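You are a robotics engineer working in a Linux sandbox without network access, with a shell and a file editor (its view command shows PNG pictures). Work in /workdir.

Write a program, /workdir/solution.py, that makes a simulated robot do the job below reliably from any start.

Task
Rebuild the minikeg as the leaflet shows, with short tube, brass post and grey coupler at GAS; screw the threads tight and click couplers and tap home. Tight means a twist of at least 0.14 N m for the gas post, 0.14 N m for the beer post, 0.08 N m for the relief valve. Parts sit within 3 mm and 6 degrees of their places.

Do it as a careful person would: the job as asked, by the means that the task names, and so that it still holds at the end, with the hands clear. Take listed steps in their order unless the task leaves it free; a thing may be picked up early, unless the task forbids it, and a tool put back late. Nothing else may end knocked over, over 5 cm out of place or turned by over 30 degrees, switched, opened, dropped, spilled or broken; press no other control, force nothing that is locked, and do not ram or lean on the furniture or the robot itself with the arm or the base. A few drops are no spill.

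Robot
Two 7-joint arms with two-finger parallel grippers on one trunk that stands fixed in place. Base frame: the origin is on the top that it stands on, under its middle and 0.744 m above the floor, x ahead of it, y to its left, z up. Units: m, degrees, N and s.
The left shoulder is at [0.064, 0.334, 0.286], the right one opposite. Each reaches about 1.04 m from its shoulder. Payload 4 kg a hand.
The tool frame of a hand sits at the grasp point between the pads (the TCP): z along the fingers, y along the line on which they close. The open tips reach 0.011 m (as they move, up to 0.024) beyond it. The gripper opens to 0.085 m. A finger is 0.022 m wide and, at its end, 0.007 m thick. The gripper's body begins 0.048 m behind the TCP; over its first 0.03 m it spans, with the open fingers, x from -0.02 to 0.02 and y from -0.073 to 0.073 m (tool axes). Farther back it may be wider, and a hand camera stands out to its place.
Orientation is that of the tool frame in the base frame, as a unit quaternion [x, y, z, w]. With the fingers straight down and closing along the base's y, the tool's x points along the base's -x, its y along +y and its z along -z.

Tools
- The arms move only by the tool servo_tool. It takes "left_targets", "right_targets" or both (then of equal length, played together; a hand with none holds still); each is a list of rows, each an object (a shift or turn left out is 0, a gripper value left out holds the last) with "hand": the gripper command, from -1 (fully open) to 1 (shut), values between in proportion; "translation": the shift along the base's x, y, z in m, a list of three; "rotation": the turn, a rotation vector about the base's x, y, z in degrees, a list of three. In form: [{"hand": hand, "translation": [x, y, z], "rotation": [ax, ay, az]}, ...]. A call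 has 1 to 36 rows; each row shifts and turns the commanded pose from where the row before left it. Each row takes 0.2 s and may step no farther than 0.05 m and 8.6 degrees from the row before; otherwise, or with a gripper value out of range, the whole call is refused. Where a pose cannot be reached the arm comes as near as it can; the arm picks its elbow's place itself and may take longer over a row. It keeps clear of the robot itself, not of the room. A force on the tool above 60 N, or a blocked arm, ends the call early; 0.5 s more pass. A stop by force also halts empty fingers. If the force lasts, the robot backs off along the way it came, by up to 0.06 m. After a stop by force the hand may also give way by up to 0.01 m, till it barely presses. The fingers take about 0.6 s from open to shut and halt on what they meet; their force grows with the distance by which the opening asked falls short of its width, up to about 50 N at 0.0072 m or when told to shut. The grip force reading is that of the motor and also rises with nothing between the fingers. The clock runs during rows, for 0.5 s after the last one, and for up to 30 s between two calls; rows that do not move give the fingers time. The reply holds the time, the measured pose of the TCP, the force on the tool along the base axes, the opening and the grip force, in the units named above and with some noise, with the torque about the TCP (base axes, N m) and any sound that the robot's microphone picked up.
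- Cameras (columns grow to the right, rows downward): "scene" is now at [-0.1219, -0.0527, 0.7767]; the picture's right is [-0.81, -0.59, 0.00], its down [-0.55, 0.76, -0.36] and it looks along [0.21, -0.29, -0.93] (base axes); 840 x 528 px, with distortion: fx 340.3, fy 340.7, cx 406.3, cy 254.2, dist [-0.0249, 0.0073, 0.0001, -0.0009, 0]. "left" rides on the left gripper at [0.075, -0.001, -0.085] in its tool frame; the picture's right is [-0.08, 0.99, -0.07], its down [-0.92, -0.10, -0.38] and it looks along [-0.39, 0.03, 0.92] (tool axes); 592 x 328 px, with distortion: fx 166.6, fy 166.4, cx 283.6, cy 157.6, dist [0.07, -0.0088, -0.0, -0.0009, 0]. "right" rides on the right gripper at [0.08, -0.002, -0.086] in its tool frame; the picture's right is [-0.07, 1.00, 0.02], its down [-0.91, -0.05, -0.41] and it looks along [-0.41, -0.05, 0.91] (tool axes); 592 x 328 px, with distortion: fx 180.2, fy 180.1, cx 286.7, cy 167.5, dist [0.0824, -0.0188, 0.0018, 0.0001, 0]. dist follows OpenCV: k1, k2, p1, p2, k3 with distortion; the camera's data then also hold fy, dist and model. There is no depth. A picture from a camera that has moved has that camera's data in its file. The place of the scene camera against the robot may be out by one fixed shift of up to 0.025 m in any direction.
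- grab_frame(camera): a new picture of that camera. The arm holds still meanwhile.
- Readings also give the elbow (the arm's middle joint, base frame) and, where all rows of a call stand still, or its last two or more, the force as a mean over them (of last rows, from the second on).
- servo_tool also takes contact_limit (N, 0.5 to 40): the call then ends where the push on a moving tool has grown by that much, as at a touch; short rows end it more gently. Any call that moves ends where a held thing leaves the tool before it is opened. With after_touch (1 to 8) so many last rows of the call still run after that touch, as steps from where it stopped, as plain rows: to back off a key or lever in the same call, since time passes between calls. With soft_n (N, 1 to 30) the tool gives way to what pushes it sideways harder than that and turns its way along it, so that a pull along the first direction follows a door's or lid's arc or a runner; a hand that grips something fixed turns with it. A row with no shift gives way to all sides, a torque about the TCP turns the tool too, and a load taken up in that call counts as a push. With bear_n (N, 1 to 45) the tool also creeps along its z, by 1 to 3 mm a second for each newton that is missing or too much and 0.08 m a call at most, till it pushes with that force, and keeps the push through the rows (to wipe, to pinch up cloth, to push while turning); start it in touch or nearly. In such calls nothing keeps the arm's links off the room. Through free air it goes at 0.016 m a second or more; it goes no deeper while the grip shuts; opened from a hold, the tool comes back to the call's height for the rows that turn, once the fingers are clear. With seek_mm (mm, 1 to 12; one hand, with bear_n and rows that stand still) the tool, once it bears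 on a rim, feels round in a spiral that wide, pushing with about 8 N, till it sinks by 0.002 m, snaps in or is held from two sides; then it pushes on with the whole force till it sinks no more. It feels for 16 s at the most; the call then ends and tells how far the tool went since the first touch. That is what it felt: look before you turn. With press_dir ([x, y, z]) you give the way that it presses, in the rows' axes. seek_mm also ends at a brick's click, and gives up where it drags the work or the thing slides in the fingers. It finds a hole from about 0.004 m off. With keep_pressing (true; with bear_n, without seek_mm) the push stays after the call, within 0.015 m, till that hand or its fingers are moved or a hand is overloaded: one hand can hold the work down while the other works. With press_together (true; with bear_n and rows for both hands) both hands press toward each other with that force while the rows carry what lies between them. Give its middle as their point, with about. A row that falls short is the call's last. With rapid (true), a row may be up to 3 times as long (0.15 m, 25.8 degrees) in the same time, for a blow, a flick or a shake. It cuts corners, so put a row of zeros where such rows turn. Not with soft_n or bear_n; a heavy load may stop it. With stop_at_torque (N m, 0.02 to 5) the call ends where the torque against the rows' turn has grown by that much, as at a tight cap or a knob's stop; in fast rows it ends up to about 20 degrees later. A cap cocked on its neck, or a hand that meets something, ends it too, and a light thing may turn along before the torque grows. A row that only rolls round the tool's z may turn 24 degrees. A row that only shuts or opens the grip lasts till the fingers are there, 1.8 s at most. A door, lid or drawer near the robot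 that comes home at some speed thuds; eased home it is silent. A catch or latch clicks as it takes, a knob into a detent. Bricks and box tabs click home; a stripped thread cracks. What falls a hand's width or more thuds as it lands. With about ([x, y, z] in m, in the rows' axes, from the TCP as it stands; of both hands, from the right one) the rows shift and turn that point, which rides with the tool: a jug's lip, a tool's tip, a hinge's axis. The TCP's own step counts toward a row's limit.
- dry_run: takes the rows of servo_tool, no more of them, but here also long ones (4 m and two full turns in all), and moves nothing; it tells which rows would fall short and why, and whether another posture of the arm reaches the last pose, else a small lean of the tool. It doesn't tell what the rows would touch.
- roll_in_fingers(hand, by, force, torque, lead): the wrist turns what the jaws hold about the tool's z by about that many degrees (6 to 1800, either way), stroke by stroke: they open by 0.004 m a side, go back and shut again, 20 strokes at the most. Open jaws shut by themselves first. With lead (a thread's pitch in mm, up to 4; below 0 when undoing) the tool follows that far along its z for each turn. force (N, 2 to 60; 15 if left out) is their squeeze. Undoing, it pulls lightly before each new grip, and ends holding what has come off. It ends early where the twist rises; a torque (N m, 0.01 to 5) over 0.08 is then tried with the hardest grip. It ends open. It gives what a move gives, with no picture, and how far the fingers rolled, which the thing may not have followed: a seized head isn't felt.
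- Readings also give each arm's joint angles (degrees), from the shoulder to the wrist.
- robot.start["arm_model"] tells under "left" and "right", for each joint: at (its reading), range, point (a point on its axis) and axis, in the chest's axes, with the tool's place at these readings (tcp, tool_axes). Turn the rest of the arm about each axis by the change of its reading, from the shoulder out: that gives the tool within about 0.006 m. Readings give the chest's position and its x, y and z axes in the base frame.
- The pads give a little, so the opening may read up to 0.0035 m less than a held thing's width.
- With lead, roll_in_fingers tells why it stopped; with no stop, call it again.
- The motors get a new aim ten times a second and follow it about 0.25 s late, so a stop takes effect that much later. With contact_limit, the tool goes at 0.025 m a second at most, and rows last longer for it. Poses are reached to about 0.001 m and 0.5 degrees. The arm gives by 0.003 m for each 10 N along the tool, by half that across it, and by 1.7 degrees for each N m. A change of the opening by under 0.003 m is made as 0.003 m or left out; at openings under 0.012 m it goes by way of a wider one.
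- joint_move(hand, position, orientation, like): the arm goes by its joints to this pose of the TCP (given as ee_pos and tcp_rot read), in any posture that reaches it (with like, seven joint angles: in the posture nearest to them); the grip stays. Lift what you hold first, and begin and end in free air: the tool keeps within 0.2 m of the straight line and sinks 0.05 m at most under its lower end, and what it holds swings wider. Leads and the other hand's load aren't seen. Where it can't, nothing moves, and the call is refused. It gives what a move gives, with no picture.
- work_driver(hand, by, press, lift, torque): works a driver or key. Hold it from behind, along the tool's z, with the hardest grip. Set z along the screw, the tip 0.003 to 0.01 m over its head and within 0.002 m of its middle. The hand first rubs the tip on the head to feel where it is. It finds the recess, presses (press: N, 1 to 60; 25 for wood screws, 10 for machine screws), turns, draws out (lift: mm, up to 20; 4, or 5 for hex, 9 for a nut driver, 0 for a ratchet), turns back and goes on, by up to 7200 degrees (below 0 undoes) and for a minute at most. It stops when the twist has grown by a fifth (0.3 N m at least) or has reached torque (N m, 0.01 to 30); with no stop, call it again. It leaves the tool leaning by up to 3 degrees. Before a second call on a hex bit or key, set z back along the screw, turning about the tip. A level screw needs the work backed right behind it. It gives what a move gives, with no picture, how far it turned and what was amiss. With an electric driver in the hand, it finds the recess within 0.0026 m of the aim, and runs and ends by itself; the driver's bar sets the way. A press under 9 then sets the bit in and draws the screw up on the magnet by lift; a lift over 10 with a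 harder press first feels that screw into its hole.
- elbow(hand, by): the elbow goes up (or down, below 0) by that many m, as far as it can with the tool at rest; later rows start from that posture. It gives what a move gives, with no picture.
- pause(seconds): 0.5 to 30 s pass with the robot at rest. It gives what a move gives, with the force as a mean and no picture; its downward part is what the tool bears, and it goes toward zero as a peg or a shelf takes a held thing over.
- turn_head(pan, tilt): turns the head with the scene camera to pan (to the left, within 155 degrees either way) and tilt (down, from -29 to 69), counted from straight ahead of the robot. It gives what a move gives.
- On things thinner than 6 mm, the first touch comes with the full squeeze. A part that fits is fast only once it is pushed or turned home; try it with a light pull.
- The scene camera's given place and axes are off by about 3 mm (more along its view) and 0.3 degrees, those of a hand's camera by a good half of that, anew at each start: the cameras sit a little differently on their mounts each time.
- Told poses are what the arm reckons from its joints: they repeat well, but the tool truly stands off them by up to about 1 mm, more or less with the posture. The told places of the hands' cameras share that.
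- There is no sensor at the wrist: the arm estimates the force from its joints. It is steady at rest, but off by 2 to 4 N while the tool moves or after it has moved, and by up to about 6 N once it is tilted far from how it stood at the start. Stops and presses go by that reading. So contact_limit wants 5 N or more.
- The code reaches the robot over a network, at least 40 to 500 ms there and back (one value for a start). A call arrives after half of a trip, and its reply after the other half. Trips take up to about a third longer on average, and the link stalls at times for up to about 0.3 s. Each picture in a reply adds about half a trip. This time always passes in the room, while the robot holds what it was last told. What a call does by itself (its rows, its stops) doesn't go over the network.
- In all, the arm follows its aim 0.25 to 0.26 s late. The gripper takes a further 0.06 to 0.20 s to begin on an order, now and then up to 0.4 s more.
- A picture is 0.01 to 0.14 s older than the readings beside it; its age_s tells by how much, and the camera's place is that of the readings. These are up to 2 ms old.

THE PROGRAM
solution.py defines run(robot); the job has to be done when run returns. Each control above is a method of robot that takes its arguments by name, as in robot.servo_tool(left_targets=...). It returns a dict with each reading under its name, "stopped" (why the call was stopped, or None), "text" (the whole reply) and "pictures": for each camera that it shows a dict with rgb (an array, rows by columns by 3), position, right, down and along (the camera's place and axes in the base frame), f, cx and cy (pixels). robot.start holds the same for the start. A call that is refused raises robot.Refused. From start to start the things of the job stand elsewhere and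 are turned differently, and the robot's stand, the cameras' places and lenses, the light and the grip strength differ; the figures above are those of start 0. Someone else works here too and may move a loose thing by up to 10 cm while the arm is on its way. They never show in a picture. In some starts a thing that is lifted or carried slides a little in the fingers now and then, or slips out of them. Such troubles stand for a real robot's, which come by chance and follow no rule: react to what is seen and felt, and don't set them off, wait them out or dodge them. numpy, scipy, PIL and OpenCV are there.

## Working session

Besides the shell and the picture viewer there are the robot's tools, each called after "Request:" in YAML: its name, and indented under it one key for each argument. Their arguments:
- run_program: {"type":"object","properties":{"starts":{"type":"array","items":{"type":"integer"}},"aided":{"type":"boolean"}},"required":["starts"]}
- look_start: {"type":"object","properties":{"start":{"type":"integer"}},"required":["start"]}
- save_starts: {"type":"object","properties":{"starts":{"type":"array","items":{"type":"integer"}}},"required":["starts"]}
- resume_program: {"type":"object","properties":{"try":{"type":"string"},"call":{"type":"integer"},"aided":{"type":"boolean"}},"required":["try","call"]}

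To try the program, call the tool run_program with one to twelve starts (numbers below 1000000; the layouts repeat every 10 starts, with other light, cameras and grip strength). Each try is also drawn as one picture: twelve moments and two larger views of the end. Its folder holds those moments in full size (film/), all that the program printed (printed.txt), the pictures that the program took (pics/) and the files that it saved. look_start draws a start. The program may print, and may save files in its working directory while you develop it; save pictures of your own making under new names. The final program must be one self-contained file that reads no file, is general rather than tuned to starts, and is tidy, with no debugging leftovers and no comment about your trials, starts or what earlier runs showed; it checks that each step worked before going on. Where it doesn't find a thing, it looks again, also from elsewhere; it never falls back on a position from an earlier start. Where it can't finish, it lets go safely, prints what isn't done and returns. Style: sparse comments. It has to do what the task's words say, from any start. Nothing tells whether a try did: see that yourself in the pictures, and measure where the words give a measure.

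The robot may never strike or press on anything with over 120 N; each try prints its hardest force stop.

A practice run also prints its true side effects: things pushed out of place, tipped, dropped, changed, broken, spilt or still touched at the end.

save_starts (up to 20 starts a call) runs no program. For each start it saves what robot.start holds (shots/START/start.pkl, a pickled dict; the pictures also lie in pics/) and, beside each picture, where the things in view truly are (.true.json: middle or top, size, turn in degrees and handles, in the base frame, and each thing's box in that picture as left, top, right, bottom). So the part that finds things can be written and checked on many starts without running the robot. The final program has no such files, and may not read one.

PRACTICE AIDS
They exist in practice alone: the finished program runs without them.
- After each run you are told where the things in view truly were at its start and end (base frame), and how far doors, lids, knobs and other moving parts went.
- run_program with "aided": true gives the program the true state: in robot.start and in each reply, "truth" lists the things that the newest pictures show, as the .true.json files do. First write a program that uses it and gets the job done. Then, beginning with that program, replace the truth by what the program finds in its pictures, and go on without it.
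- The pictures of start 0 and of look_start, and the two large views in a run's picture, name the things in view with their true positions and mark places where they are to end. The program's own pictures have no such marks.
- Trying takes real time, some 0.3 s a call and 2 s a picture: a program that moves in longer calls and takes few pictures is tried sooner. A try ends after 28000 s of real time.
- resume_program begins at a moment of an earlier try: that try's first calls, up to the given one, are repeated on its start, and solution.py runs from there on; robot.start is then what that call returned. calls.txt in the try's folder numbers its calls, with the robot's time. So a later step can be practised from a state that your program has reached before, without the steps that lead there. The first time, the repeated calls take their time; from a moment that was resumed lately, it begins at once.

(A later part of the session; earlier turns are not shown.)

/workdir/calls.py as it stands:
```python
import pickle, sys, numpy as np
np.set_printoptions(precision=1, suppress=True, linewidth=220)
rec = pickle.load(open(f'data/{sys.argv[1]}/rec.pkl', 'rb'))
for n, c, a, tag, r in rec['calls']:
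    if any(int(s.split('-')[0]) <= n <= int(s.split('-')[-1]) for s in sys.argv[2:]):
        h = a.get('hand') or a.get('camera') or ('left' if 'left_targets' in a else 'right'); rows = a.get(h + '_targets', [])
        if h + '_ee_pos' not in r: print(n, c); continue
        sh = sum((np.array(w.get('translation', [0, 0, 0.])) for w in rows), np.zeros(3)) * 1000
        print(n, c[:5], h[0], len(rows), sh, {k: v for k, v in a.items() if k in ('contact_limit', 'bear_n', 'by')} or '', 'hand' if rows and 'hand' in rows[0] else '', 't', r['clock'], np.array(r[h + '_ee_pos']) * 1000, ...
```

View /workdir/v/a.png

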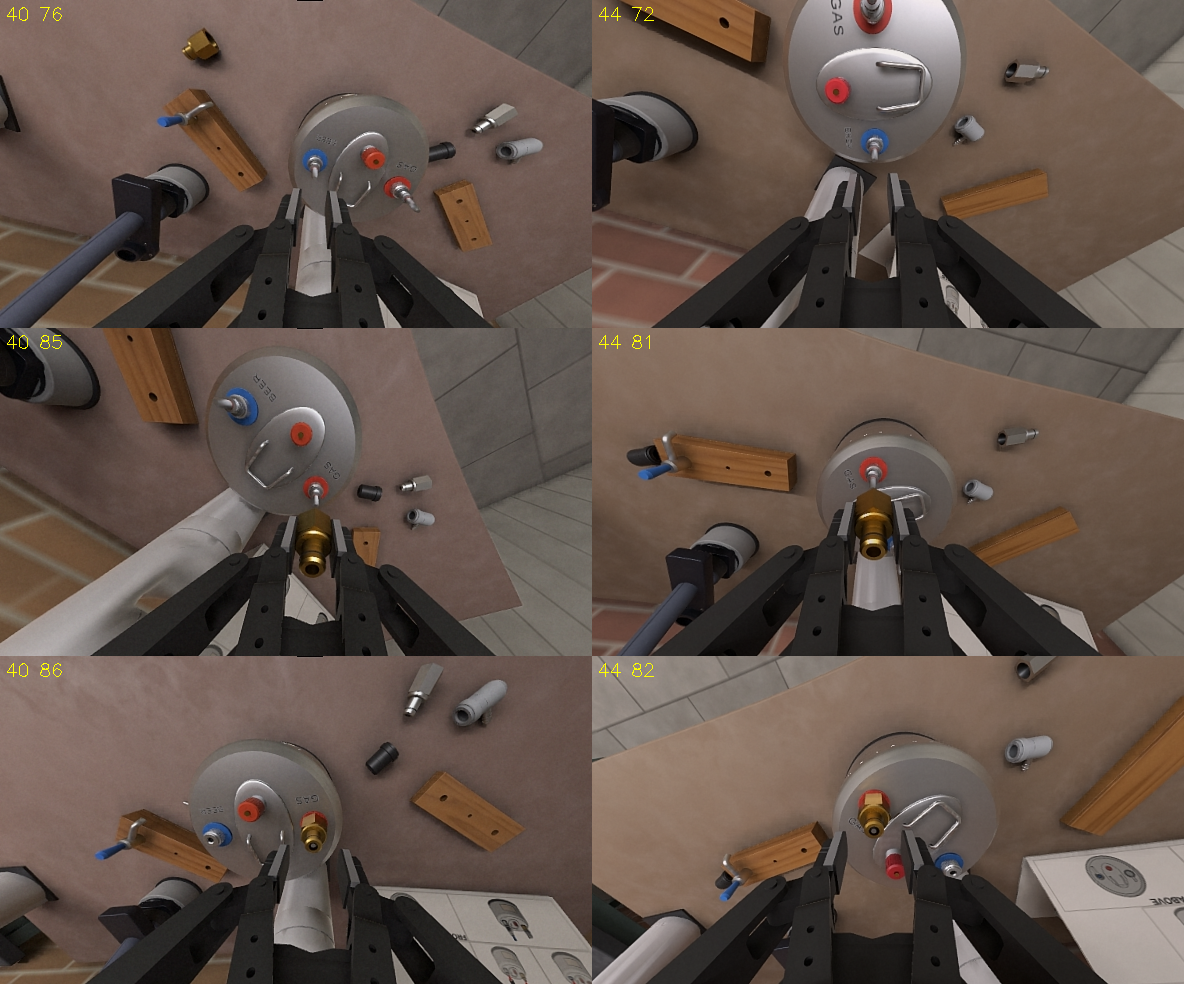

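```bash
cd /workdir && for s in 44 41 42 45 47; do a=$(sed -n '/^install.*gas post/,/^install.*beer post/p' data/019_start$s/log.txt | grep "  fit t=" | sed 's/.*n=\([0-9]*\).*/\1/'); b=$(sed -n '/^install.*gas post/,/^install.*beer post/p' data/019_start$s/log.txt | grep "screw t=" | sed 's/.*n=\([0-9]*\).*/\1/'); echo == $s $a $b; [ $s = 44 ] && b=468; python3 calls.py 019_start$s $((a+3))-$b | cut -c1-150 | grep -v "joint\|grab"; done; grep -A14 "474 servo" data/019_start44/log.txt | cut -c1-150; ls data/019_start40/film
```

```text
== 44 451 550
455 servo r 1 [ -0.2   0.5 -25.1]   t 912.4 [ 324.2 -241.4  221.2] F [ 1.5  0.3 -1.1] Tq [24. 34. -2.] w 26.0  
456 servo r 1 [-0.2  0.8 -0.2]   t 913.4 [ 324.  -240.5  220.3] F [ 0.5  0.4 -0.7] Tq [23. 12.  2.] w 26.0  
457 servo r 1 [ 0.  -0.1  0.7]   t 914.4 [ 324.1 -240.6  221.7] F [ 1.2  0.2 -0.3] Tq [15. 19.  1.] w 26.0  
458 servo r 1 [-0.1 -0.  -0.7]   t 915.3 [ 324.  -240.5  219.9] F [ 0.7  0.  -0.8] Tq [26. 19. -6.] w 26.0  
459 servo r 7 [  0.   -0.1 -37.5] {'contact_limit': 10}  t 917.6 [ 324.  -240.3  183. ] F [-0.4 -0.8 -1.5] Tq [32.  4. -4.] w 26.0  
460 servo r 1 [ 0.  -0.3 -1.1]   t 918.6 [ 323.7 -240.1  181.7] F [ 0.3 -1.3 -1.8] Tq [33. 16.  1.] w 26.0  
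461 servo r 1 [ 0.3 -0.5  0.2]   t 919.6 [ 323.9 -241.3  181.6] F [ 0.6 -1.3 -0.7] Tq [25. 18. -5.] w 26.0  
462 servo r 1 [0.1 0.7 0.3]   t 920.5 [ 324.1 -240.1  182.5] F [ 0.4 -1.3 -1.2] Tq [ 46.  23. -10.] w 26.0  
463 servo r 1 [-0.1 -0.5 -0.6]   t 921.5 [ 323.7 -241.3  181.2] F [ 0.  -1.3 -0.1] Tq [40. 35.  3.] w 26.0  
464 servo r 1 [ 0.   0.  -1.9]   t 922.5 [ 324.2 -241.2  179.4] F [ 0.9 -2.2 -0.4] Tq [49. 57.  0.] w 26.0  
465 servo r 1 [ 0.   0.  -1.9]   t 923.5 [ 324.  -240.9  178.3] F [ 1.5 -1.5  0. ] Tq [38. 62.  0.] w 26.0  
466 servo r 1 [ 0.   0.  -1.9]   t 924.5 [ 324.  -240.9  178.3] F [ 0.3 -2.2  5.4] Tq [39. 67. -1.] w 26.0  
467 servo r 1 [0.  0.  2.3]   t 925.5 [ 324.  -240.9  178.3] F [ 1.6 -2.   0.4] Tq [40. 62.  0.] w 26.0  
468 servo r 1 [0. 0. 2.]   t 926.4 [ 323.9 -241.   179.9] F [ 1.8 -2.1 -0.6] Tq [42. 42. 13.] w 26.0  
== 41 500 519
504 servo l 1 [ -0.8   1.  -25.2]   t 976.8 [ 279.4 -202.8  216.9] F [ 1.2 -0.5  0.2] Tq [15. 28.  6.] w 25.9  
505 servo l 1 [-0.4 -0.   0.2]   t 977.8 [ 279.3 -202.8  216.5] F [ 1.4 -0.5  0.3] Tq [17. 36. 11.] w 25.9  
506 servo l 1 [-0.3 -0.   0.6]   t 978.8 [ 278.2 -203.   217.2] F [ 1.5 -0.6  0.5] Tq [ 4. 34. 17.] w 25.9  
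507 servo l 1 [ 0.8  0.2 -0.1]   t 979.7 [ 279.2 -202.9  217.7] F [2.6 0.1 0.5] Tq [-13.  46.  29.] w 25.9  
508 servo l 7 [ -0.2   0.1 -39.2] {'contact_limit': 10}  t 982.0 [ 279.3 -202.3  178.5] F [ 1.9  0.1 -0.9] Tq [-15.  15.  18.] w 25.9  
509 servo l 1 [-0.3 -0.5 -0.5]   t 983.0 [ 279.2 -202.4  178.2] F [ 1.9  0.1 -0.8] Tq [-14.  15.  18.] w 25.9  
510 servo l 1 [-0.2 -0.4 -0.2]   t 983.9 [ 279.2 -203.6  178. ] F [ 2.2 -0.4 -1.2] Tq [-21.  36.   8.] w 25.9  
511 servo l 1 [-0.2  0.8  0. ]   t 984.9 [ 278.9 -202.2  177.4] F [ 1.6 -1.  -0.4] Tq [-12.  25.  11.] w 25.9  
512 servo l 1 [ 0.1 -0.6  0.6]   t 985.8 [ 278.9 -203.2  178.2] F [ 1.3 -1.2 -0.3] Tq [ 4. 23. 17.] w 25.9  
513 servo l 1 [ 0.   0.  -1.9]   t 986.8 [ 278.6 -203.1  176.5] F [ 1.2 -1.2  0.2] Tq [12. 15. 25.] w 25.9  
514 servo l 1 [ 0.   0.  -1.9]   t 987.8 [ 278.8 -203.5  174.9] F [ 1.2 -1.   0.4] Tq [ 8.  9. 21.] w 25.9  
515 servo l 1 [ 0.   0.  -1.9]   t 989.5 [ 278.7 -203.   172. ] F [ 1.3 -1.2 -2.8] Tq [ -3. -13.   3.] w 25.9  
516 servo l 1 [ 0.   0.  -1.9]   t 991.1 [ 278.7 -203.4  172. ] F [ 1.5 -0.2  2.5] Tq [17. 11. -1.] w 25.9  
517 servo l 1 [0.  0.  0.9]   t 992.1 [ 278.7 -203.4  172. ] F [ 1.5 -0.1  2.9] Tq [16. 10. -1.] w 25.9  
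518 servo l 1 [ 0.  0. -2.]   t 993.0 [ 278.7 -203.4  172. ] F [1.3 0.3 4.4] Tq [19. 11. -1.] w 25.9  
519 servo l 1 [0.  0.  1.7]   t 994.0 [ 278.7 -203.4  172. ] F [ 1.4 -0.2  3. ] Tq [18.  9. -2.] w 25.9  
== 42 525 544
530 servo r 1 [  0.4   1.  -25. ]   t 893.2 [ 309.8 -353.3  220.6] F [-0.6  0.8  1.7] Tq [-20.  -5.   0.] w 25.9  
531 servo r 1 [-0.3 -0.7  0.5]   t 894.0 [ 309.7 -354.4  221.8] F [-0.7 -0.2  0.8] Tq [-7. -7. -4.] w 25.9  
532 servo r 1 [-0.2  0.4 -0.7]   t 894.8 [ 309.5 -354.3  221.4] F [-0.8 -0.3  0.4] Tq [-6. -6. -2.] w 25.9  
533 servo r 1 [ 0.   0.3 -0.3]   t 895.6 [ 309.8 -353.1  220.1] F [-0.6 -0.7  0.2] Tq [ 0.  3. -1.] w 25.9  
534 servo r 7 [ -0.3  -0.9 -37.6] {'contact_limit': 10}  t 897.7 [ 309.3 -354.2  183. ] F [-1.5  0.8  1.5] Tq [-24.  -7.   5.] w 25.9  
535 servo r 1 [ 0.2  0.2 -1. ]   t 898.5 [ 309.  -354.   181.3] F [-1.6  1.4  1.1] Tq [-32.  -2.   0.] w 25.9  
536 servo r 1 [0.5 0.  0.7]   t 899.3 [ 310.2 -353.9  182.4] F [-1.9  1.7  0.7] Tq [-32. -11.  -4.] w 25.9  
537 servo r 1 [-0.7 -0.1 -0.4]   t 900.0 [ 309.1 -353.9  182.1] F [-1.7  1.4  0.9] Tq [-28. -12.  -7.] w 25.9  
538 servo r 1 [ 0.4 -0.1 -0.1]   t 900.8 [ 309.2 -353.9  181.9] F [-1.5  1.3  0.9] Tq [-25. -10.  -8.] w 25.9  
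539 servo r 1 [ 0.   0.  -1.9]   t 901.6 [ 310.  -354.   179.8] F [-1.7  1.2  0.5] Tq [-23. -11. -17.] w 25.9  
540 servo r 1 [ 0.   0.  -1.9]   t 902.4 [ 310.2 -354.1  177.9] F [-1.1  0.4  1.2] Tq [ -9. -10. -15.] w 25.9  
541 servo r 1 [ 0.   0.  -1.9]   t 903.2 [ 309.6 -354.   176.2] F [-1.5  0.3  0.6] Tq [ -8. -21. -16.] w 25.9  
542 servo r 1 [ 0.   0.  -1.9]   t 904.0 [ 309.6 -354.2  175.2] F [-1.5 -0.5  2.2] Tq [ -9. -14. -18.] w 25.9  
543 servo r 1 [ 0.   0.  -1.7]   t 904.7 [ 309.6 -354.2  175.2] F [-2.4 -0.1  6.9] Tq [ -8.  -8. -19.] w 25.9  
544 servo r 1 [0.  0.  1.4]   t 905.5 [ 309.6 -354.2  175.2] F [-1.7  0.   4.3] Tq [ -8.  -9. -20.] w 25.9  
== 45 504 522
508 servo r 1 [  0.9  -0.2 -24.8]   t 1022.6 [ 216.8 -264.7  223.3] F [ 0.4 -0.3  0.5] Tq [ 28.  10. -20.] w 26.0  
509 servo r 1 [-0.2  0.1 -0.4]   t 1023.6 [ 216.8 -264.4  223. ] F [-0.4 -0.7  0.3] Tq [18. -3. -5.] w 26.0  
510 servo r 1 [-0.2 -0.2 -0.1]   t 1024.5 [ 216.8 -264.5  222.4] F [-0.7 -0.2  0.1] Tq [  9. -12.  -2.] w 26.0  
511 servo r 1 [-0.2 -0.1  0.5]   t 1025.5 [ 216.6 -264.3  223.3] F [-0.5 -0.7  0. ] Tq [ 20.  -1. -27.] w 26.0  
512 servo r 7 [ -0.   -0.3 -39. ] {'contact_limit': 10}  t 1027.8 [ 216.3 -264.3  184.1] F [-0.9 -0.4 -0.6] Tq [ 19.  -6. -12.] w 26.0  
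513 servo r 1 [ 0.3 -0.3 -0.3]   t 1028.8 [ 216.2 -265.5  183.8] F [-1.3  0.5 -0.7] Tq [-6. -9. -8.] w 26.0  
514 servo r 1 [ 0.4  0.9 -0. ]   t 1029.7 [ 217.3 -264.3  183.6] F [-1.   0.4 -1.3] Tq [ -8.  -3. -20.] w 26.0  
515 servo r 1 [-0.7 -0.3  0.2]   t 1030.7 [ 216.1 -264.3  183.6] F [-0.5  0.7 -1. ] Tq [-13.   1.  -7.] w 26.0  
516 servo r 1 [ 0.5 -0.3  0.2]   t 1031.7 [ 217.3 -264.3  184.3] F [-1.4 -0.1 -0.7] Tq [  0. -21. -11.] w 26.0  
517 servo r 1 [ 0.   0.  -1.9]   t 1032.6 [ 216.4 -264.3  182.5] F [-1.9  0.9 -0.2] Tq [-24. -24.  -4.] w 26.0  
518 servo r 1 [ 0.   0.  -1.9]   t 1033.6 [ 216.5 -264.5  180.5] F [-1.4  1.3  0.6] Tq [ -9. -25. -21.] w 26.0  
519 servo r 1 [ 0.   0.  -1.9]   t 1034.5 [ 216.5 -264.5  178. ] F [-2.1 -0.2  0.5] Tq [  6. -26. -14.] w 26.0  
520 servo r 1 [ 0.   0.  -1.9]   t 1035.5 [ 216.4 -264.6  177.2] F [-1.7 -0.9  2.3] Tq [-16. -20. -16.] w 26.0  
521 servo r 1 [ 0.   0.  -1.8]   t 1036.5 [ 216.4 -264.6  177.1] F [-2.8 -0.5  7.4] Tq [-19. -12. -14.] w 26.0  
522 servo r 1 [0.  0.  1.4]   t 1037.5 [ 216.4 -264.6  177.2] F [-2.   0.   4.7] Tq [-21. -10. -13.] w 26.0  
== 47 517 557
520 servo r 1 [  0.3   1.6 -25.5]   t 924.3 [ 311.1 -263.6  221. ] F [ 0.1 -1.3  1.4] Tq [ 6.  3. 10.] w 26.0  
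521 servo r 1 [-0.1 -0.3  0.9]   t 925.1 [ 310.9 -263.8  222.2] F [-0.1 -0.4  1.4] Tq [4. 4. 4.] w 26.0  
522 servo r 1 [ 0.1 -0.1 -0.3]   t 926.0 [ 310.9 -263.6  222.1] F [-0.5 -0.3  1. ] Tq [ 7. -6.  5.] w 26.0  
523 servo r 1 [ 0.1 -0.3 -0.2]   t 926.8 [ 311.1 -263.8  221.9] F [-0.2 -0.2  0.5] Tq [ 4. -4.  4.] w 26.0  
524 servo r 7 [ -0.1  -0.1 -38.6] {'contact_limit': 10}  t 929.0 [ 311.1 -263.8  183.3] F [ 1.7  0.4 -1.1] Tq [-15.  24.   4.] w 26.0  
525 servo r 1 [-0.1 -0.1 -0.5]   t 929.8 [ 310.8 -263.7  183. ] F [ 2.1 -0.1 -1. ] Tq [-9. 33.  7.] w 26.0  
526 servo r 1 [ 0.2 -0.2 -0.2]   t 930.7 [ 311.1 -263.9  183.1] F [ 1.4  0.2 -1. ] Tq [-11.  23.   8.] w 26.0  
527 servo r 1 [-0.1  0.  -0.3]   t 931.5 [ 310.8 -263.7  182.4] F [ 1.2  0.1 -0.2] Tq [-7. 22.  7.] w 26.0  
528 servo r 1 [ 0.2 -0.2  0.4]   t 932.3 [ 310.9 -264.9  182.2] F [0.9 0.2 0.2] Tq [-8. 17.  6.] w 26.0  
529 servo r 1 [ 0.   0.  -1.9]   t 933.1 [ 311.5 -264.9  180.6] F [0.5 1.  1.1] Tq [-17.  13.  -1.] w 26.0  
530 servo r 1 [ 0.   0.  -1.9]   t 934.0 [ 311.2 -264.6  179.9] F [-0.4  1.4  3.6] Tq [-8. 17.  3.] w 26.0  
531 servo r 1 [0.  0.  1.1]   t 934.8 [ 311.2 -264.6  179.9] F [0.1 1.  1.8] Tq [-8.  9.  1.] w 26.0  
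532 servo r 1 [0. 0. 2.]   t 935.7 [ 311.2 -264.3  181.6] F [0.5 0.1 1. ] Tq [ 8. 12.  6.] w 26.0  
533 servo r 1 [0.9 0.4 1.2]   t 936.5 [ 312.4 -264.   182.6] F [-0.6  0.   0.2] Tq [-1. -1.  4.] w 26.0  
534 servo r 1 [-0.3  0.1  0.2]   t 937.5 [ 312.4 -264.1  183.7] F [-0.4 -0.4  0.4] Tq [4. 2. 8.] w 26.0  
535 servo r 1 [-0.3  0.2 -0.9]   t 938.3 [ 311.1 -264.1  182.2] F [-0.7 -0.4  0.5] Tq [-3. -4.  3.] w 26.0  
536 servo r 1 [1.  0.2 0.6]   t 939.2 [ 312.6 -263.4  183.4] F [-1.  -0.8 -0.5] Tq [ 6. -8.  5.] w 26.0  
537 servo r 1 [ 0.   0.  -1.9]   t 940.0 [ 312.9 -263.4  182.7] F [-1.3 -1.1  2.5] Tq [7. 1. 6.] w 26.0  
538 servo r 1 [0.  0.  0.8]   t 940.9 [ 312.9 -263.4  182.7] F [-1.2 -1.2  2.6] Tq [9. 0. 7.] w 26.0  
539 servo r 1 [0. 0. 2.]   t 941.7 [ 312.5 -263.4  183.7] F [-1.3 -1.  -0.8] Tq [  6. -11.   7.] w 26.0  
540 servo r 1 [-1.   0.5 -0.9]   t 942.5 [ 312.1 -263.2  183.1] F [-0.7 -1.  -0.1] Tq [-2. -7. -5.] w 26.0  
541 servo r 1 [-0.6  0.3 -0.3]   t 943.4 [ 310.6 -263.4  182.5] F [-1.2 -1.6 -1.3] Tq [ 14. -26.   1.] w 26.0  
542 servo r 1 [0.9 0.5 0.3]   t 944.2 [ 312.2 -262.1  182.8] F [-1.6 -1.3 -1.2] Tq [ 14. -31.   5.] w 26.0  
543 servo r 1 [-0.7 -0.8  0. ]   t 945.1 [ 311.7 -263.3  183.1] F [-1.9 -0.6 -0.7] Tq [  0. -33.   5.] w 26.0  
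544 servo r 1 [ 0.   0.  -1.9]   t 945.9 [ 312.  -263.5  180.9] F [-1.8 -1.  -0.4] Tq [  9. -32.  10.] w 26.0  
545 servo r 1 [ 0.   0.  -1.9]   t 946.8 [ 312.1 -263.4  180.7] F [-0.5 -1.2  3.1] Tq [  6. -31.   7.] w 26.0  
546 servo r 1 [0. 0. 1.]   t 947.7 [ 310.5 -263.4  179.6] F [-1.8 -2.3  0.9] Tq [ 8. -9.  9.] w 26.0  
547 servo r 1 [0. 0. 2.]   t 948.6 [ 311.3 -263.4  181.9] F [-1.2 -1.3  0.6] Tq [ 11. -17.   7.] w 26.0  
548 servo r 1 [-0.9  0.5  0.9]   t 949.4 [ 310.8 -263.   184.2] F [-1.4 -1.5  0.7] Tq [ 13. -20.   5.] w 26.0  
549 servo r 1 [-0.4  0.1 -1.4]   t 950.2 [ 310.2 -262.5  182. ] F [-1.  -1.4  0.4] Tq [ 11. -23.   4.] w 26.0  
550 servo r 1 [ 0.2 -0.4  0.8]   t 951.1 [ 310.1 -262.6  182.7] F [-1.5 -0.8 -0.3] Tq [  3. -28.   5.] w 26.0  
551 servo r 1 [ 0.3 -0.3  0.1]   t 952.1 [ 310.4 -263.8  182.2] F [-1.1 -0.1 -1. ] Tq [ -3. -21.   5.] w 26.0  
552 servo r 1 [ 0.   0.  -1.9]   t 953.0 [ 310.4 -263.7  180.8] F [-1.5 -0.3 -0.2] Tq [  0. -23.   7.] w 26.0  
553 servo r 1 [ 0.   0.  -1.9]   t 953.8 [ 310.5 -263.5  179.3] F [-2.  -0.1 -0.2] Tq [ -8. -27.  12.] w 26.0  
554 servo r 1 [ 0.   0.  -1.9]   t 954.6 [ 310.5 -263.7  176.7] F [-2.   0.8  0.5] Tq [-19. -28.  13.] w 26.0  
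555 servo r 1 [ 0.   0.  -1.9]   t 955.6 [ 310.7 -263.6  175.6] F [-2.7  0.5  1.4] Tq [ -9. -29.   9.] w 26.0  
556 servo r 1 [ 0.   0.  -1.6]   t 956.4 [ 310.7 -263.6  175.6] F [-3.2  0.1  6.3] Tq [-14. -21.  10.] w 26.0  
557 servo r 1 [0.  0.  1.3]   t 957.2 [ 310.7 -263.6  175.6] F [-2.8  0.1  3.8] Tq [-10. -26.   9.] w 26.0  
      [474 servo_tool] heard: thud
   peck [0. 0. 0.] 152.472905087609
   peck [0. 0. 0.] 152.87290508844782
   peck [-0.  0.  0.] 155.87302488777016
   peck [-0.  0.  0.] 152.27302496563271
   peck [-0. -0.  0.] 155.57326519450805
   peck [ 0. -0.  0.] 152.47356465868776
   peck [0. 0. 0.] 155.5730852015119
   peck [0. 0. 0.] 157.87302504306626
   peck [0. 0. 0.] 157.37308509709152
   peck [0. 0. 0.] 146.4745233900031
   rests 144.87434408632865
    screw t=1008 n=550 pic=82 
      [551 roll_in_fingers] fingers rolled: 120.0 | sum 120.0 q7 -82 open 38.8 at [ 323.6 -241.2  163.1] F [ 0.  -0.3 -0.2]
      [604 roll_in_fingers] fingers rolled: 22.0 | stopped: the twist at the wrist rose to the torque asked for | sum 1462.0 q7 -73 open 44.9 at [ 321
00_0s.png
01_36s.png
02_89s.png
03_164s.png
04_257s.png
05_404s.png
06_658s.png
07_822s.png
08_1015s.png
09_1266s.png
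10_1564s.png
11_1829s.png
```

```bash
cd /workdir
sed -n '140,300p' data/019_start44/log.txt | grep -v "confirm t=" | cut -c1-170; for s in 40 41 42 45 47; do grep "peck\|rests\|home" data/019_start$s/log.txt | awk '{printf "%s%.1f ", ($1=="peck"?"p":$1=="rests"?"r":"h"), $NF; if ($1=="home") printf "| "}'; echo; done
```

```text
   peck [0. 0. 0.] 157.87302504306626
   peck [0. 0. 0.] 157.37308509709152
   peck [0. 0. 0.] 146.4745233900031
   rests 144.87434408632865
    screw t=1008 n=550 pic=82 
      [551 roll_in_fingers] fingers rolled: 120.0 | sum 120.0 q7 -82 open 38.8 at [ 323.6 -241.2  163.1] F [ 0.  -0.3 -0.2]
      [604 roll_in_fingers] fingers rolled: 22.0 | stopped: the twist at the wrist rose to the torque asked for | sum 1462.0 q7 -73 open 44.9 at [ 321.3 -239.3  163.3] F 
   home 137.2733248938584
    fit -> true-mine [-1.4  1.6 -1. ] tilt 0/0
install t=1190 n=607 pic=83 beer post BEER
  pick t=1190 n=607 pic=83 beer post right slant 60 open 44 q [-34.  50.   0.  97. -17.  61. -18.]
      confirm -> moved [ 0.2 -0.2 -0. ] true-mine [-0.2  1.3 -0.1] tilt 90/90
      load truth beer post pic 85 open 29.9 true-mine [-0.5 -0.3  0.4] tilt 90/90
      sight_load -> [0.3 0.  0. ] [-0.1  0.1  0.1] 0.72 87
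  set_down t=1216 n=624 pic=85 
      load truth beer post pic 86 open 29.9 true-mine [-0.2 -0.3  0.4] tilt 0/0
      sight_load -> [-0.1  0.  -0.5] [-0.2 -0.2  0.1] 0.59 221
    examine t=1239 n=639 pic=87 [ 365.2 -722.8   -4. ] 0.000 promise 2.00
      examine -> beer post [ 365.6 -722.9   20.2] tilt 0 share 0.65 ev 193 true-mine [ 0.4  0.9 -0.2] tilt 0/0
  pick t=1250 n=644 pic=89 beer post right slant 0 open 40 q [-52.  46.   0.  96.   0.  39. -67.]
      confirm -> moved [-0.  -0.1 -0. ] true-mine [ 0.5  1.  -0.2] tilt 0/0
      load truth beer post pic 91 open 26.0 true-mine [-1.1 -0.2  0.7] tilt 0/0
      sight_load -> [-0.5  0.  -0.5] [-0.  -0.   0.4] 0.71 144
  fit t=1267 n=656 pic=91 
      load truth beer post pic 92 open 26.0 true-mine [-0.8 -0.3  0.3] tilt 0/0
      sight_load -> [-0.5  0.  -0.3] [ 0.  -0.3 -0.7] 0.59 110
      sight_keg -> [-0.6  1.2 -0. ] [0.  0.  0.2] 0.59 531
   peck [0. 0. 0.] 148.67346576475472
   rests 148.67346576475472
    screw t=1290 n=674 pic=92 
      [675 roll_in_fingers] fingers rolled: 120.0 | sum 120.0 q7 -105 open 39.3 at [ 226.7 -305.6  174.4] F [ 1.7 -0.7  0.3]
      [730 roll_in_fingers] fingers rolled: 87.0 | stopped: the twist at the wrist rose to the torque asked for | sum 1407.0 q7 -62 open 39.3 at [ 227.  -306.2  170.8] F 
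   home 144.77292630610438
    fit -> true-mine [-1.9 -0.  -1. ] tilt 0/0
install t=1457 n=733 pic=93 gas coupler GAS
  pick t=1457 n=733 pic=93 gas coupler right slant 64 open 47 q [-53.  42.   0. 124. -32.  42. -15.]
      confirm -> moved [-0.3  0.2 -0. ] true-mine [0.2 0.4 0.4] tilt 93/94
      load truth gas coupler pic 95 open 32.0 true-mine [-0.7  0.9  0.4] tilt 93/93
      sight_load -> [-0.1  0.   0. ] [ 0.   0.1 -0. ] 0.70 54
  set_down t=1483 n=750 pic=95 
      load truth gas coupler pic 96 open 32.0 true-mine [-0.2  0.2  0.3] tilt 1/0 yaw 178
      sight_load -> [0.3 0.  0.7] [ 0.1  1.5 -0.1] 0.58 263
    examine t=1503 n=761 pic=97 [ 365.2 -722.8   -4. ] 0.000 promise 2.00
      examine -> gas coupler [ 361.7 -722.5   17.2] tilt 0 share 0.71 ev 289 true-mine [-0.   0.7 -0.2] tilt 0/0 yaw 179
  pick t=1515 n=767 pic=99 gas coupler right slant 0 open 43 q [ -53.   44.    0.   96.    0.   40. -151.]
      confirm -> moved [ 0.1 -0.2  0. ] true-mine [-0.1  0.9 -0.2] tilt 0/0 yaw 179
      load truth gas coupler pic 101 open 28.7 true-mine [ 1.2  0.5 -0.2] tilt 0/0 yaw 179
      sight_load -> [-0.7  0.  -0.7] [-0. -1.  0.] 0.75 180
  fit t=1538 n=781 pic=101 
      [782 joint_move] heard: thud | stopped (right hand): the held thing left the tool; the commanded pose is now the measured one
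Trouble with the gas coupler: stopped (right hand): the held thing left the tool; the commanded pose is now the measured one
  recover t=1540 n=782 pic=101 
    examine t=1544 n=785 pic=101 [ 410.4 -646.7   -4. ] 0.000 promise 2.00
      examine -> None
    busy_sites t=1562 n=795 pic=106 [ 410.4 -646.7   -4. ] 0.15 ['gas coupler']
      busy_sites -> [0.67, 0.65, 0.61]
    examine t=1562 n=795 pic=106 [ 427.8 -621.1   -4. ] 0.000 promise 0.67
      examine -> None
    examine t=1569 n=799 pic=108 [ 436.8 -528.1   -4. ] 0.000 promise 0.65
      examine -> None
    examine t=1577 n=803 pic=110 [ 472.8 -675.1   -4. ] 0.000 promise 0.61
      examine -> None
    busy_sites t=1811 n=906 pic=136 [  90.8 -313.1   -4.4] 0.8 ['gas coupler']
      busy_sites -> [1.15, 1.15, 1.15, 1.15]
    examine t=1811 n=906 pic=136 [ 130.8 -390.1   -4. ] 0.000 promise 1.15
      examine -> beer coupler [ 104.  -374.4   11.7] tilt 94 share 0.46 ev 40 true-mine [ 78.  488.4  -0.7] tilt 94/94
    examine t=1835 n=915 pic=138 [ 274.8 -552.1   -4. ] 0.000 promise 1.15
      examine -> gas coupler [ 293.8 -547.    11.6] tilt 94 share 0.73 ev 307 true-mine [ 0.1  0.4 -0.8] tilt 94/94
  pick t=1841 n=919 pic=140 gas coupler right slant 63 open 47 q [-55.  47.   0. 105. -15.  56. -14.]
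      confirm -> moved [-0.1 -0.3 -0. ] true-mine [ 0.2  0.8 -0.8] tilt 94/94
      load truth gas coupler pic 142 open 32.5 true-mine [ 0.5 -0.2  1.1] tilt 94/94
      sight_load -> [0.4 0.  0.1] [ 2.7  0.  -1.3] 0.68 192
  set_down t=1863 n=934 pic=142 
      load truth gas coupler pic 143 open 32.0 true-mine [0.5 0.2 1.4] tilt 2/0 yaw 180
      sight_load -> [0.8 0.  0.5] [ 1.9 -1.2 -0.9] 0.59 261
    examine t=1883 n=945 pic=144 [ 365.2 -722.8   -4. ] 0.000 promise 2.00
      examine -> gas coupler [ 359.9 -722.8   17.6] tilt 0 share 0.70 ev 290 true-mine [-0.2 -0.  -0.6] tilt 0/0 yaw 179
  pick t=1896 n=951 pic=146 gas coupler right slant 0 open 43 q [ -53.   44.    0.   96.    0.   39. -151.]
      confirm -> moved [ 0.3 -0.1  0. ] true-mine [-0.4  0.2 -0.6] tilt 0/0 yaw 178
      load truth gas coupler pic 148 open 28.7 true-mine [ 0.2  1.  -0. ] tilt 1/0 yaw 178
      sight_load -> [-1.2  0.  -0.5] [-0.  -0.9  0.8] 0.75 178
  fit t=1918 n=963 pic=148 
      load truth gas coupler pic 149 open 28.7 true-mine [-0.3 -0.2 -0.4] tilt 0/0 yaw 178
      sight_load -> [-0.8  0.  -0.6] [-0.  -0.8  3.2] 0.65 182
      sight_keg -> [-0.9  0.6  0. ] [0.  0.  0.5] 0.61 515
   peck [0. 0. 0.] 185.97109424842972
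   rests 174.0708676552987
      [985 servo_tool] heard: snap
   pressed 0.2032 [-13.4  -4.4  45.7]
   home 169.37109428580322
    fit -> true-mine [-3.7  1.5 -0.6] tilt 0/0 yaw 171
install t=1951 n=988 pic=150 beer coupler BEER
  pick t=1951 n=988 pic=150 beer coupler right slant 74 open 43 q [  83.   52.    0.   84.   13.   61. -153.]
      confirm -> moved [-0.   0.1 -0. ] true-mine [ 0.1 -0.4 -0.2] tilt 94/94
      load truth beer coupler pic 152 open 28.7 true-mine [-0.2  0.6  0.3] tilt 94/94
      sight_load -> [-0.5  0.   0.5] [-0.1 -0.3 -0. ] 0.73 198
  set_down t=1971 n=1001 pic=152 
      load truth beer coupler pic 153 open 28.7 true-mine [ 1.4 -0.6 -1.4] tilt 94/94
      sight_load -> [-0.   0.  -0.1] [ 0.1 -0.5  0. ] 0.71 201
    examine t=1986 n=1013 pic=154 [315.5 125.8  -4. ] 0.000 promise 2.00
      examine -> beer coupler [319.4 127.7  11.2] tilt 94 share 0.74 ev 263 true-mine [-0.4  0.3  0.8] tilt 94/94
  pick t=1993 n=1017 pic=156 beer coupler right slant 64 open 43 q [73. 63.  0. 63. 21. 77. 36.]
      confirm -> moved [ 0.6 -0.5 -0. ] true-mine [-1.   0.8  0.8] tilt 94/94
      [1032 servo_tool] stopped in row 4 (right hand): the held thing left the tool; the commanded pose is now the measured one
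Trouble with the beer coupler: it is not in the hand
  recover t=2020 n=1033 pic=157 
    examine t=2022 n=1034 pic=157 [319.8 127.   -4. ] 0.000 promise 2.00
      examine -> None
    busy_sites t=2036 n=1044 pic=162 [319.8 127.   -4. ] 0.15 ['beer coupler']
      busy_sites -> [1.15, 1.15, 1.11, 0.52]
    examine t=2036 n=1044 pic=162 [358.8  41.9  -4. ] 0.000 promise 1.15
      examine -> beer coupler [365.1  31.2  11.6] tilt 94 share 0.69 ev 226 true-mine [-1.1 -0.2  0.4] tilt 94/94
  pick t=2041 n=1048 pic=164 beer coupler right slant 64 open 43 q [ 29.  46.   0. 110. -57.  36. -43.]
      confirm -> moved [-0.4 -0.2 -0. ] true-mine [-0.7 -0.1  0.4] tilt 94/94
      load truth beer coupler pic 166 open 28.7 true-mine [-0.2 -0.4 -0.2] tilt 94/94
      sight_load -> [-0.1  0.  -0.3] [-0.  -0.6  0. ] 0.74 145
  set_down t=2069 n=1065 pic=166 
      load truth beer coupler pic 167 open 28.7 true-mine [ 0.1  0.2 -0.2] tilt 0/0
      sight_load -> [-0.1  0.   0.5] [ 0.1  0.9 -0.1] 0.71 149
    examine t=2090 n=1078 pic=168 [ 192. -758.   -4.] 0.000 promise 2.00
      examine -> beer coupler [ 191.6 -758.1   16.9] tilt 0 share 0.71 ev 237 true-mine [-0.6  0.1  0.1] tilt 0/0
  pick t=2100 n=1083 pic=170 beer coupler right slant 0 open 43 q [-73.  41.   0. 106.   0.  34. -21.]
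      confirm -> moved [-0.2  0.5  0. ] true-mine [-0.3 -0.4  0.1] tilt 0/0
      load truth beer coupler pic 172 open 28.7 true-mine [ 0.6 -0.2  0.2] tilt 0/0
      sight_load -> [0.5 0.  0.2] [-0.   0.4 -0. ] 0.71 122
  fit t=2119 n=1097 pic=172 
      load truth beer coupler pic 173 open 28.7 true-mine [1.  0.  0.3] tilt 1/0
      sight_load -> [-0.1  0.  -0.1] [-0.   0.3 -0.1] 0.56 115
      sight_keg -> [-1.8  1.  -0. ] [0.  0.  0.6] 0.63 537
   peck [0. 0. 0.] 185.47128832359428
   rests 174.27106157720553
      [1119 servo_tool] heard: snap
   pressed 0.2032 [-10.8  -2.5  44.6]
   home 169.37128846544886
    fit -> true-mine [-1.9 -0.  -0.6] tilt 0/0
install t=2150 n=1122 pic=174 tap BEER
  pick t=2150 n=1122 pic=174 tap right slant 0 open 34 q [ 69.  33.   0. 114.   0.  33. -61.]
      confirm -> moved [-0.1  0.1 -0. ] true-mine [ 0.1 -0.1 -0.2] tilt 0/0 yaw 1
      load truth tap pic 176 open 20.1 true-mine [-0.1 -0.2  0.8] tilt 0/0 yaw -0
      sight_load -> [ 0.2  0.  -0.1] [0.  0.5 0.5] 0.50 56
  fit t=2171 n=1136 pic=176 
      load truth tap pic 177 open 20.1 true-mine [0.3 0.1 0.7] tilt 0/0 yaw -1
      sight_load -> [-0.1  0.   0. ] [ 0.  -0.1 -0.6] 0.60 145
      sight_keg -> [-1.8  1.3 -0. ] [0.  0.  0.5] 0.65 522
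   peck [0. 0. 0.] 210.06011461964158
   rests 202.15984892791545
      [1158 servo_tool] heard: snap
   pressed 0.2348 [-7.9 -3.2 44.6]
   home 194.45949466980164
    fit -> true-mine [-1.8  0.4 -0.1] tilt 0/0 yaw 0
p150.5 r150.5 h145.4 | p147.8 r115.0 h115.0 | p148.1 r31.5 h31.5 | p150.8 r148.8 h148.8 | p150.4 r149.0 h149.0 | p148.9 r148.9 h143.4 | p148.7 r148.7 h144.6 | p186.3 r174.6 h169.3 | p186.1 r173.6 h169.6 | p210.1 r201.1 h194.5 | 
p149.3 r149.3 h145.9 | p148.8 r115.1 h115.1 | p148.0 r31.3 h31.3 | p150.6 r148.7 h148.7 | p150.6 r148.7 h148.7 | p149.9 r149.9 h145.0 | p148.6 r148.6 h141.1 | p186.7 r174.6 h169.4 | p187.3 r174.3 h169.6 | p214.2 p214.6 p214.2 p210.0 r202.2 h194.4 | 
p150.2 r150.2 h148.8 | p148.4 r114.9 h114.9 | p147.8 r32.5 h32.5 | p150.2 r148.9 h148.9 | p150.7 r148.4 h148.4 | p149.1 r149.1 h144.9 | p148.6 r148.6 h145.5 | p187.0 r174.9 h169.5 | p188.3 r174.5 h169.2 | p209.5 r201.1 h194.4 | 
p149.7 r149.7 h144.8 | p148.5 r114.3 h114.3 | p148.1 r32.6 h32.6 | p150.9 r148.5 h148.5 | p149.9 r149.0 h149.0 | p149.3 r149.3 h145.7 | p148.4 r148.4 h151.1 | p187.0 r174.9 h169.1 | p186.8 r174.4 h169.2 | p210.5 r201.0 h194.2 | 
p149.1 r149.1 h148.0 | p147.9 r115.6 h115.6 | p147.5 r32.8 h32.8 | p150.5 r149.5 h149.5 | p151.2 r148.9 h148.9 | p153.0 p155.8 p152.7 p148.7 r148.7 h145.9 | p148.1 r148.1 h148.4 | p186.3 r180.3 h169.2 | p185.7 r174.2 h169.2 | p212.2 r201.2 h194.3 | 
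```

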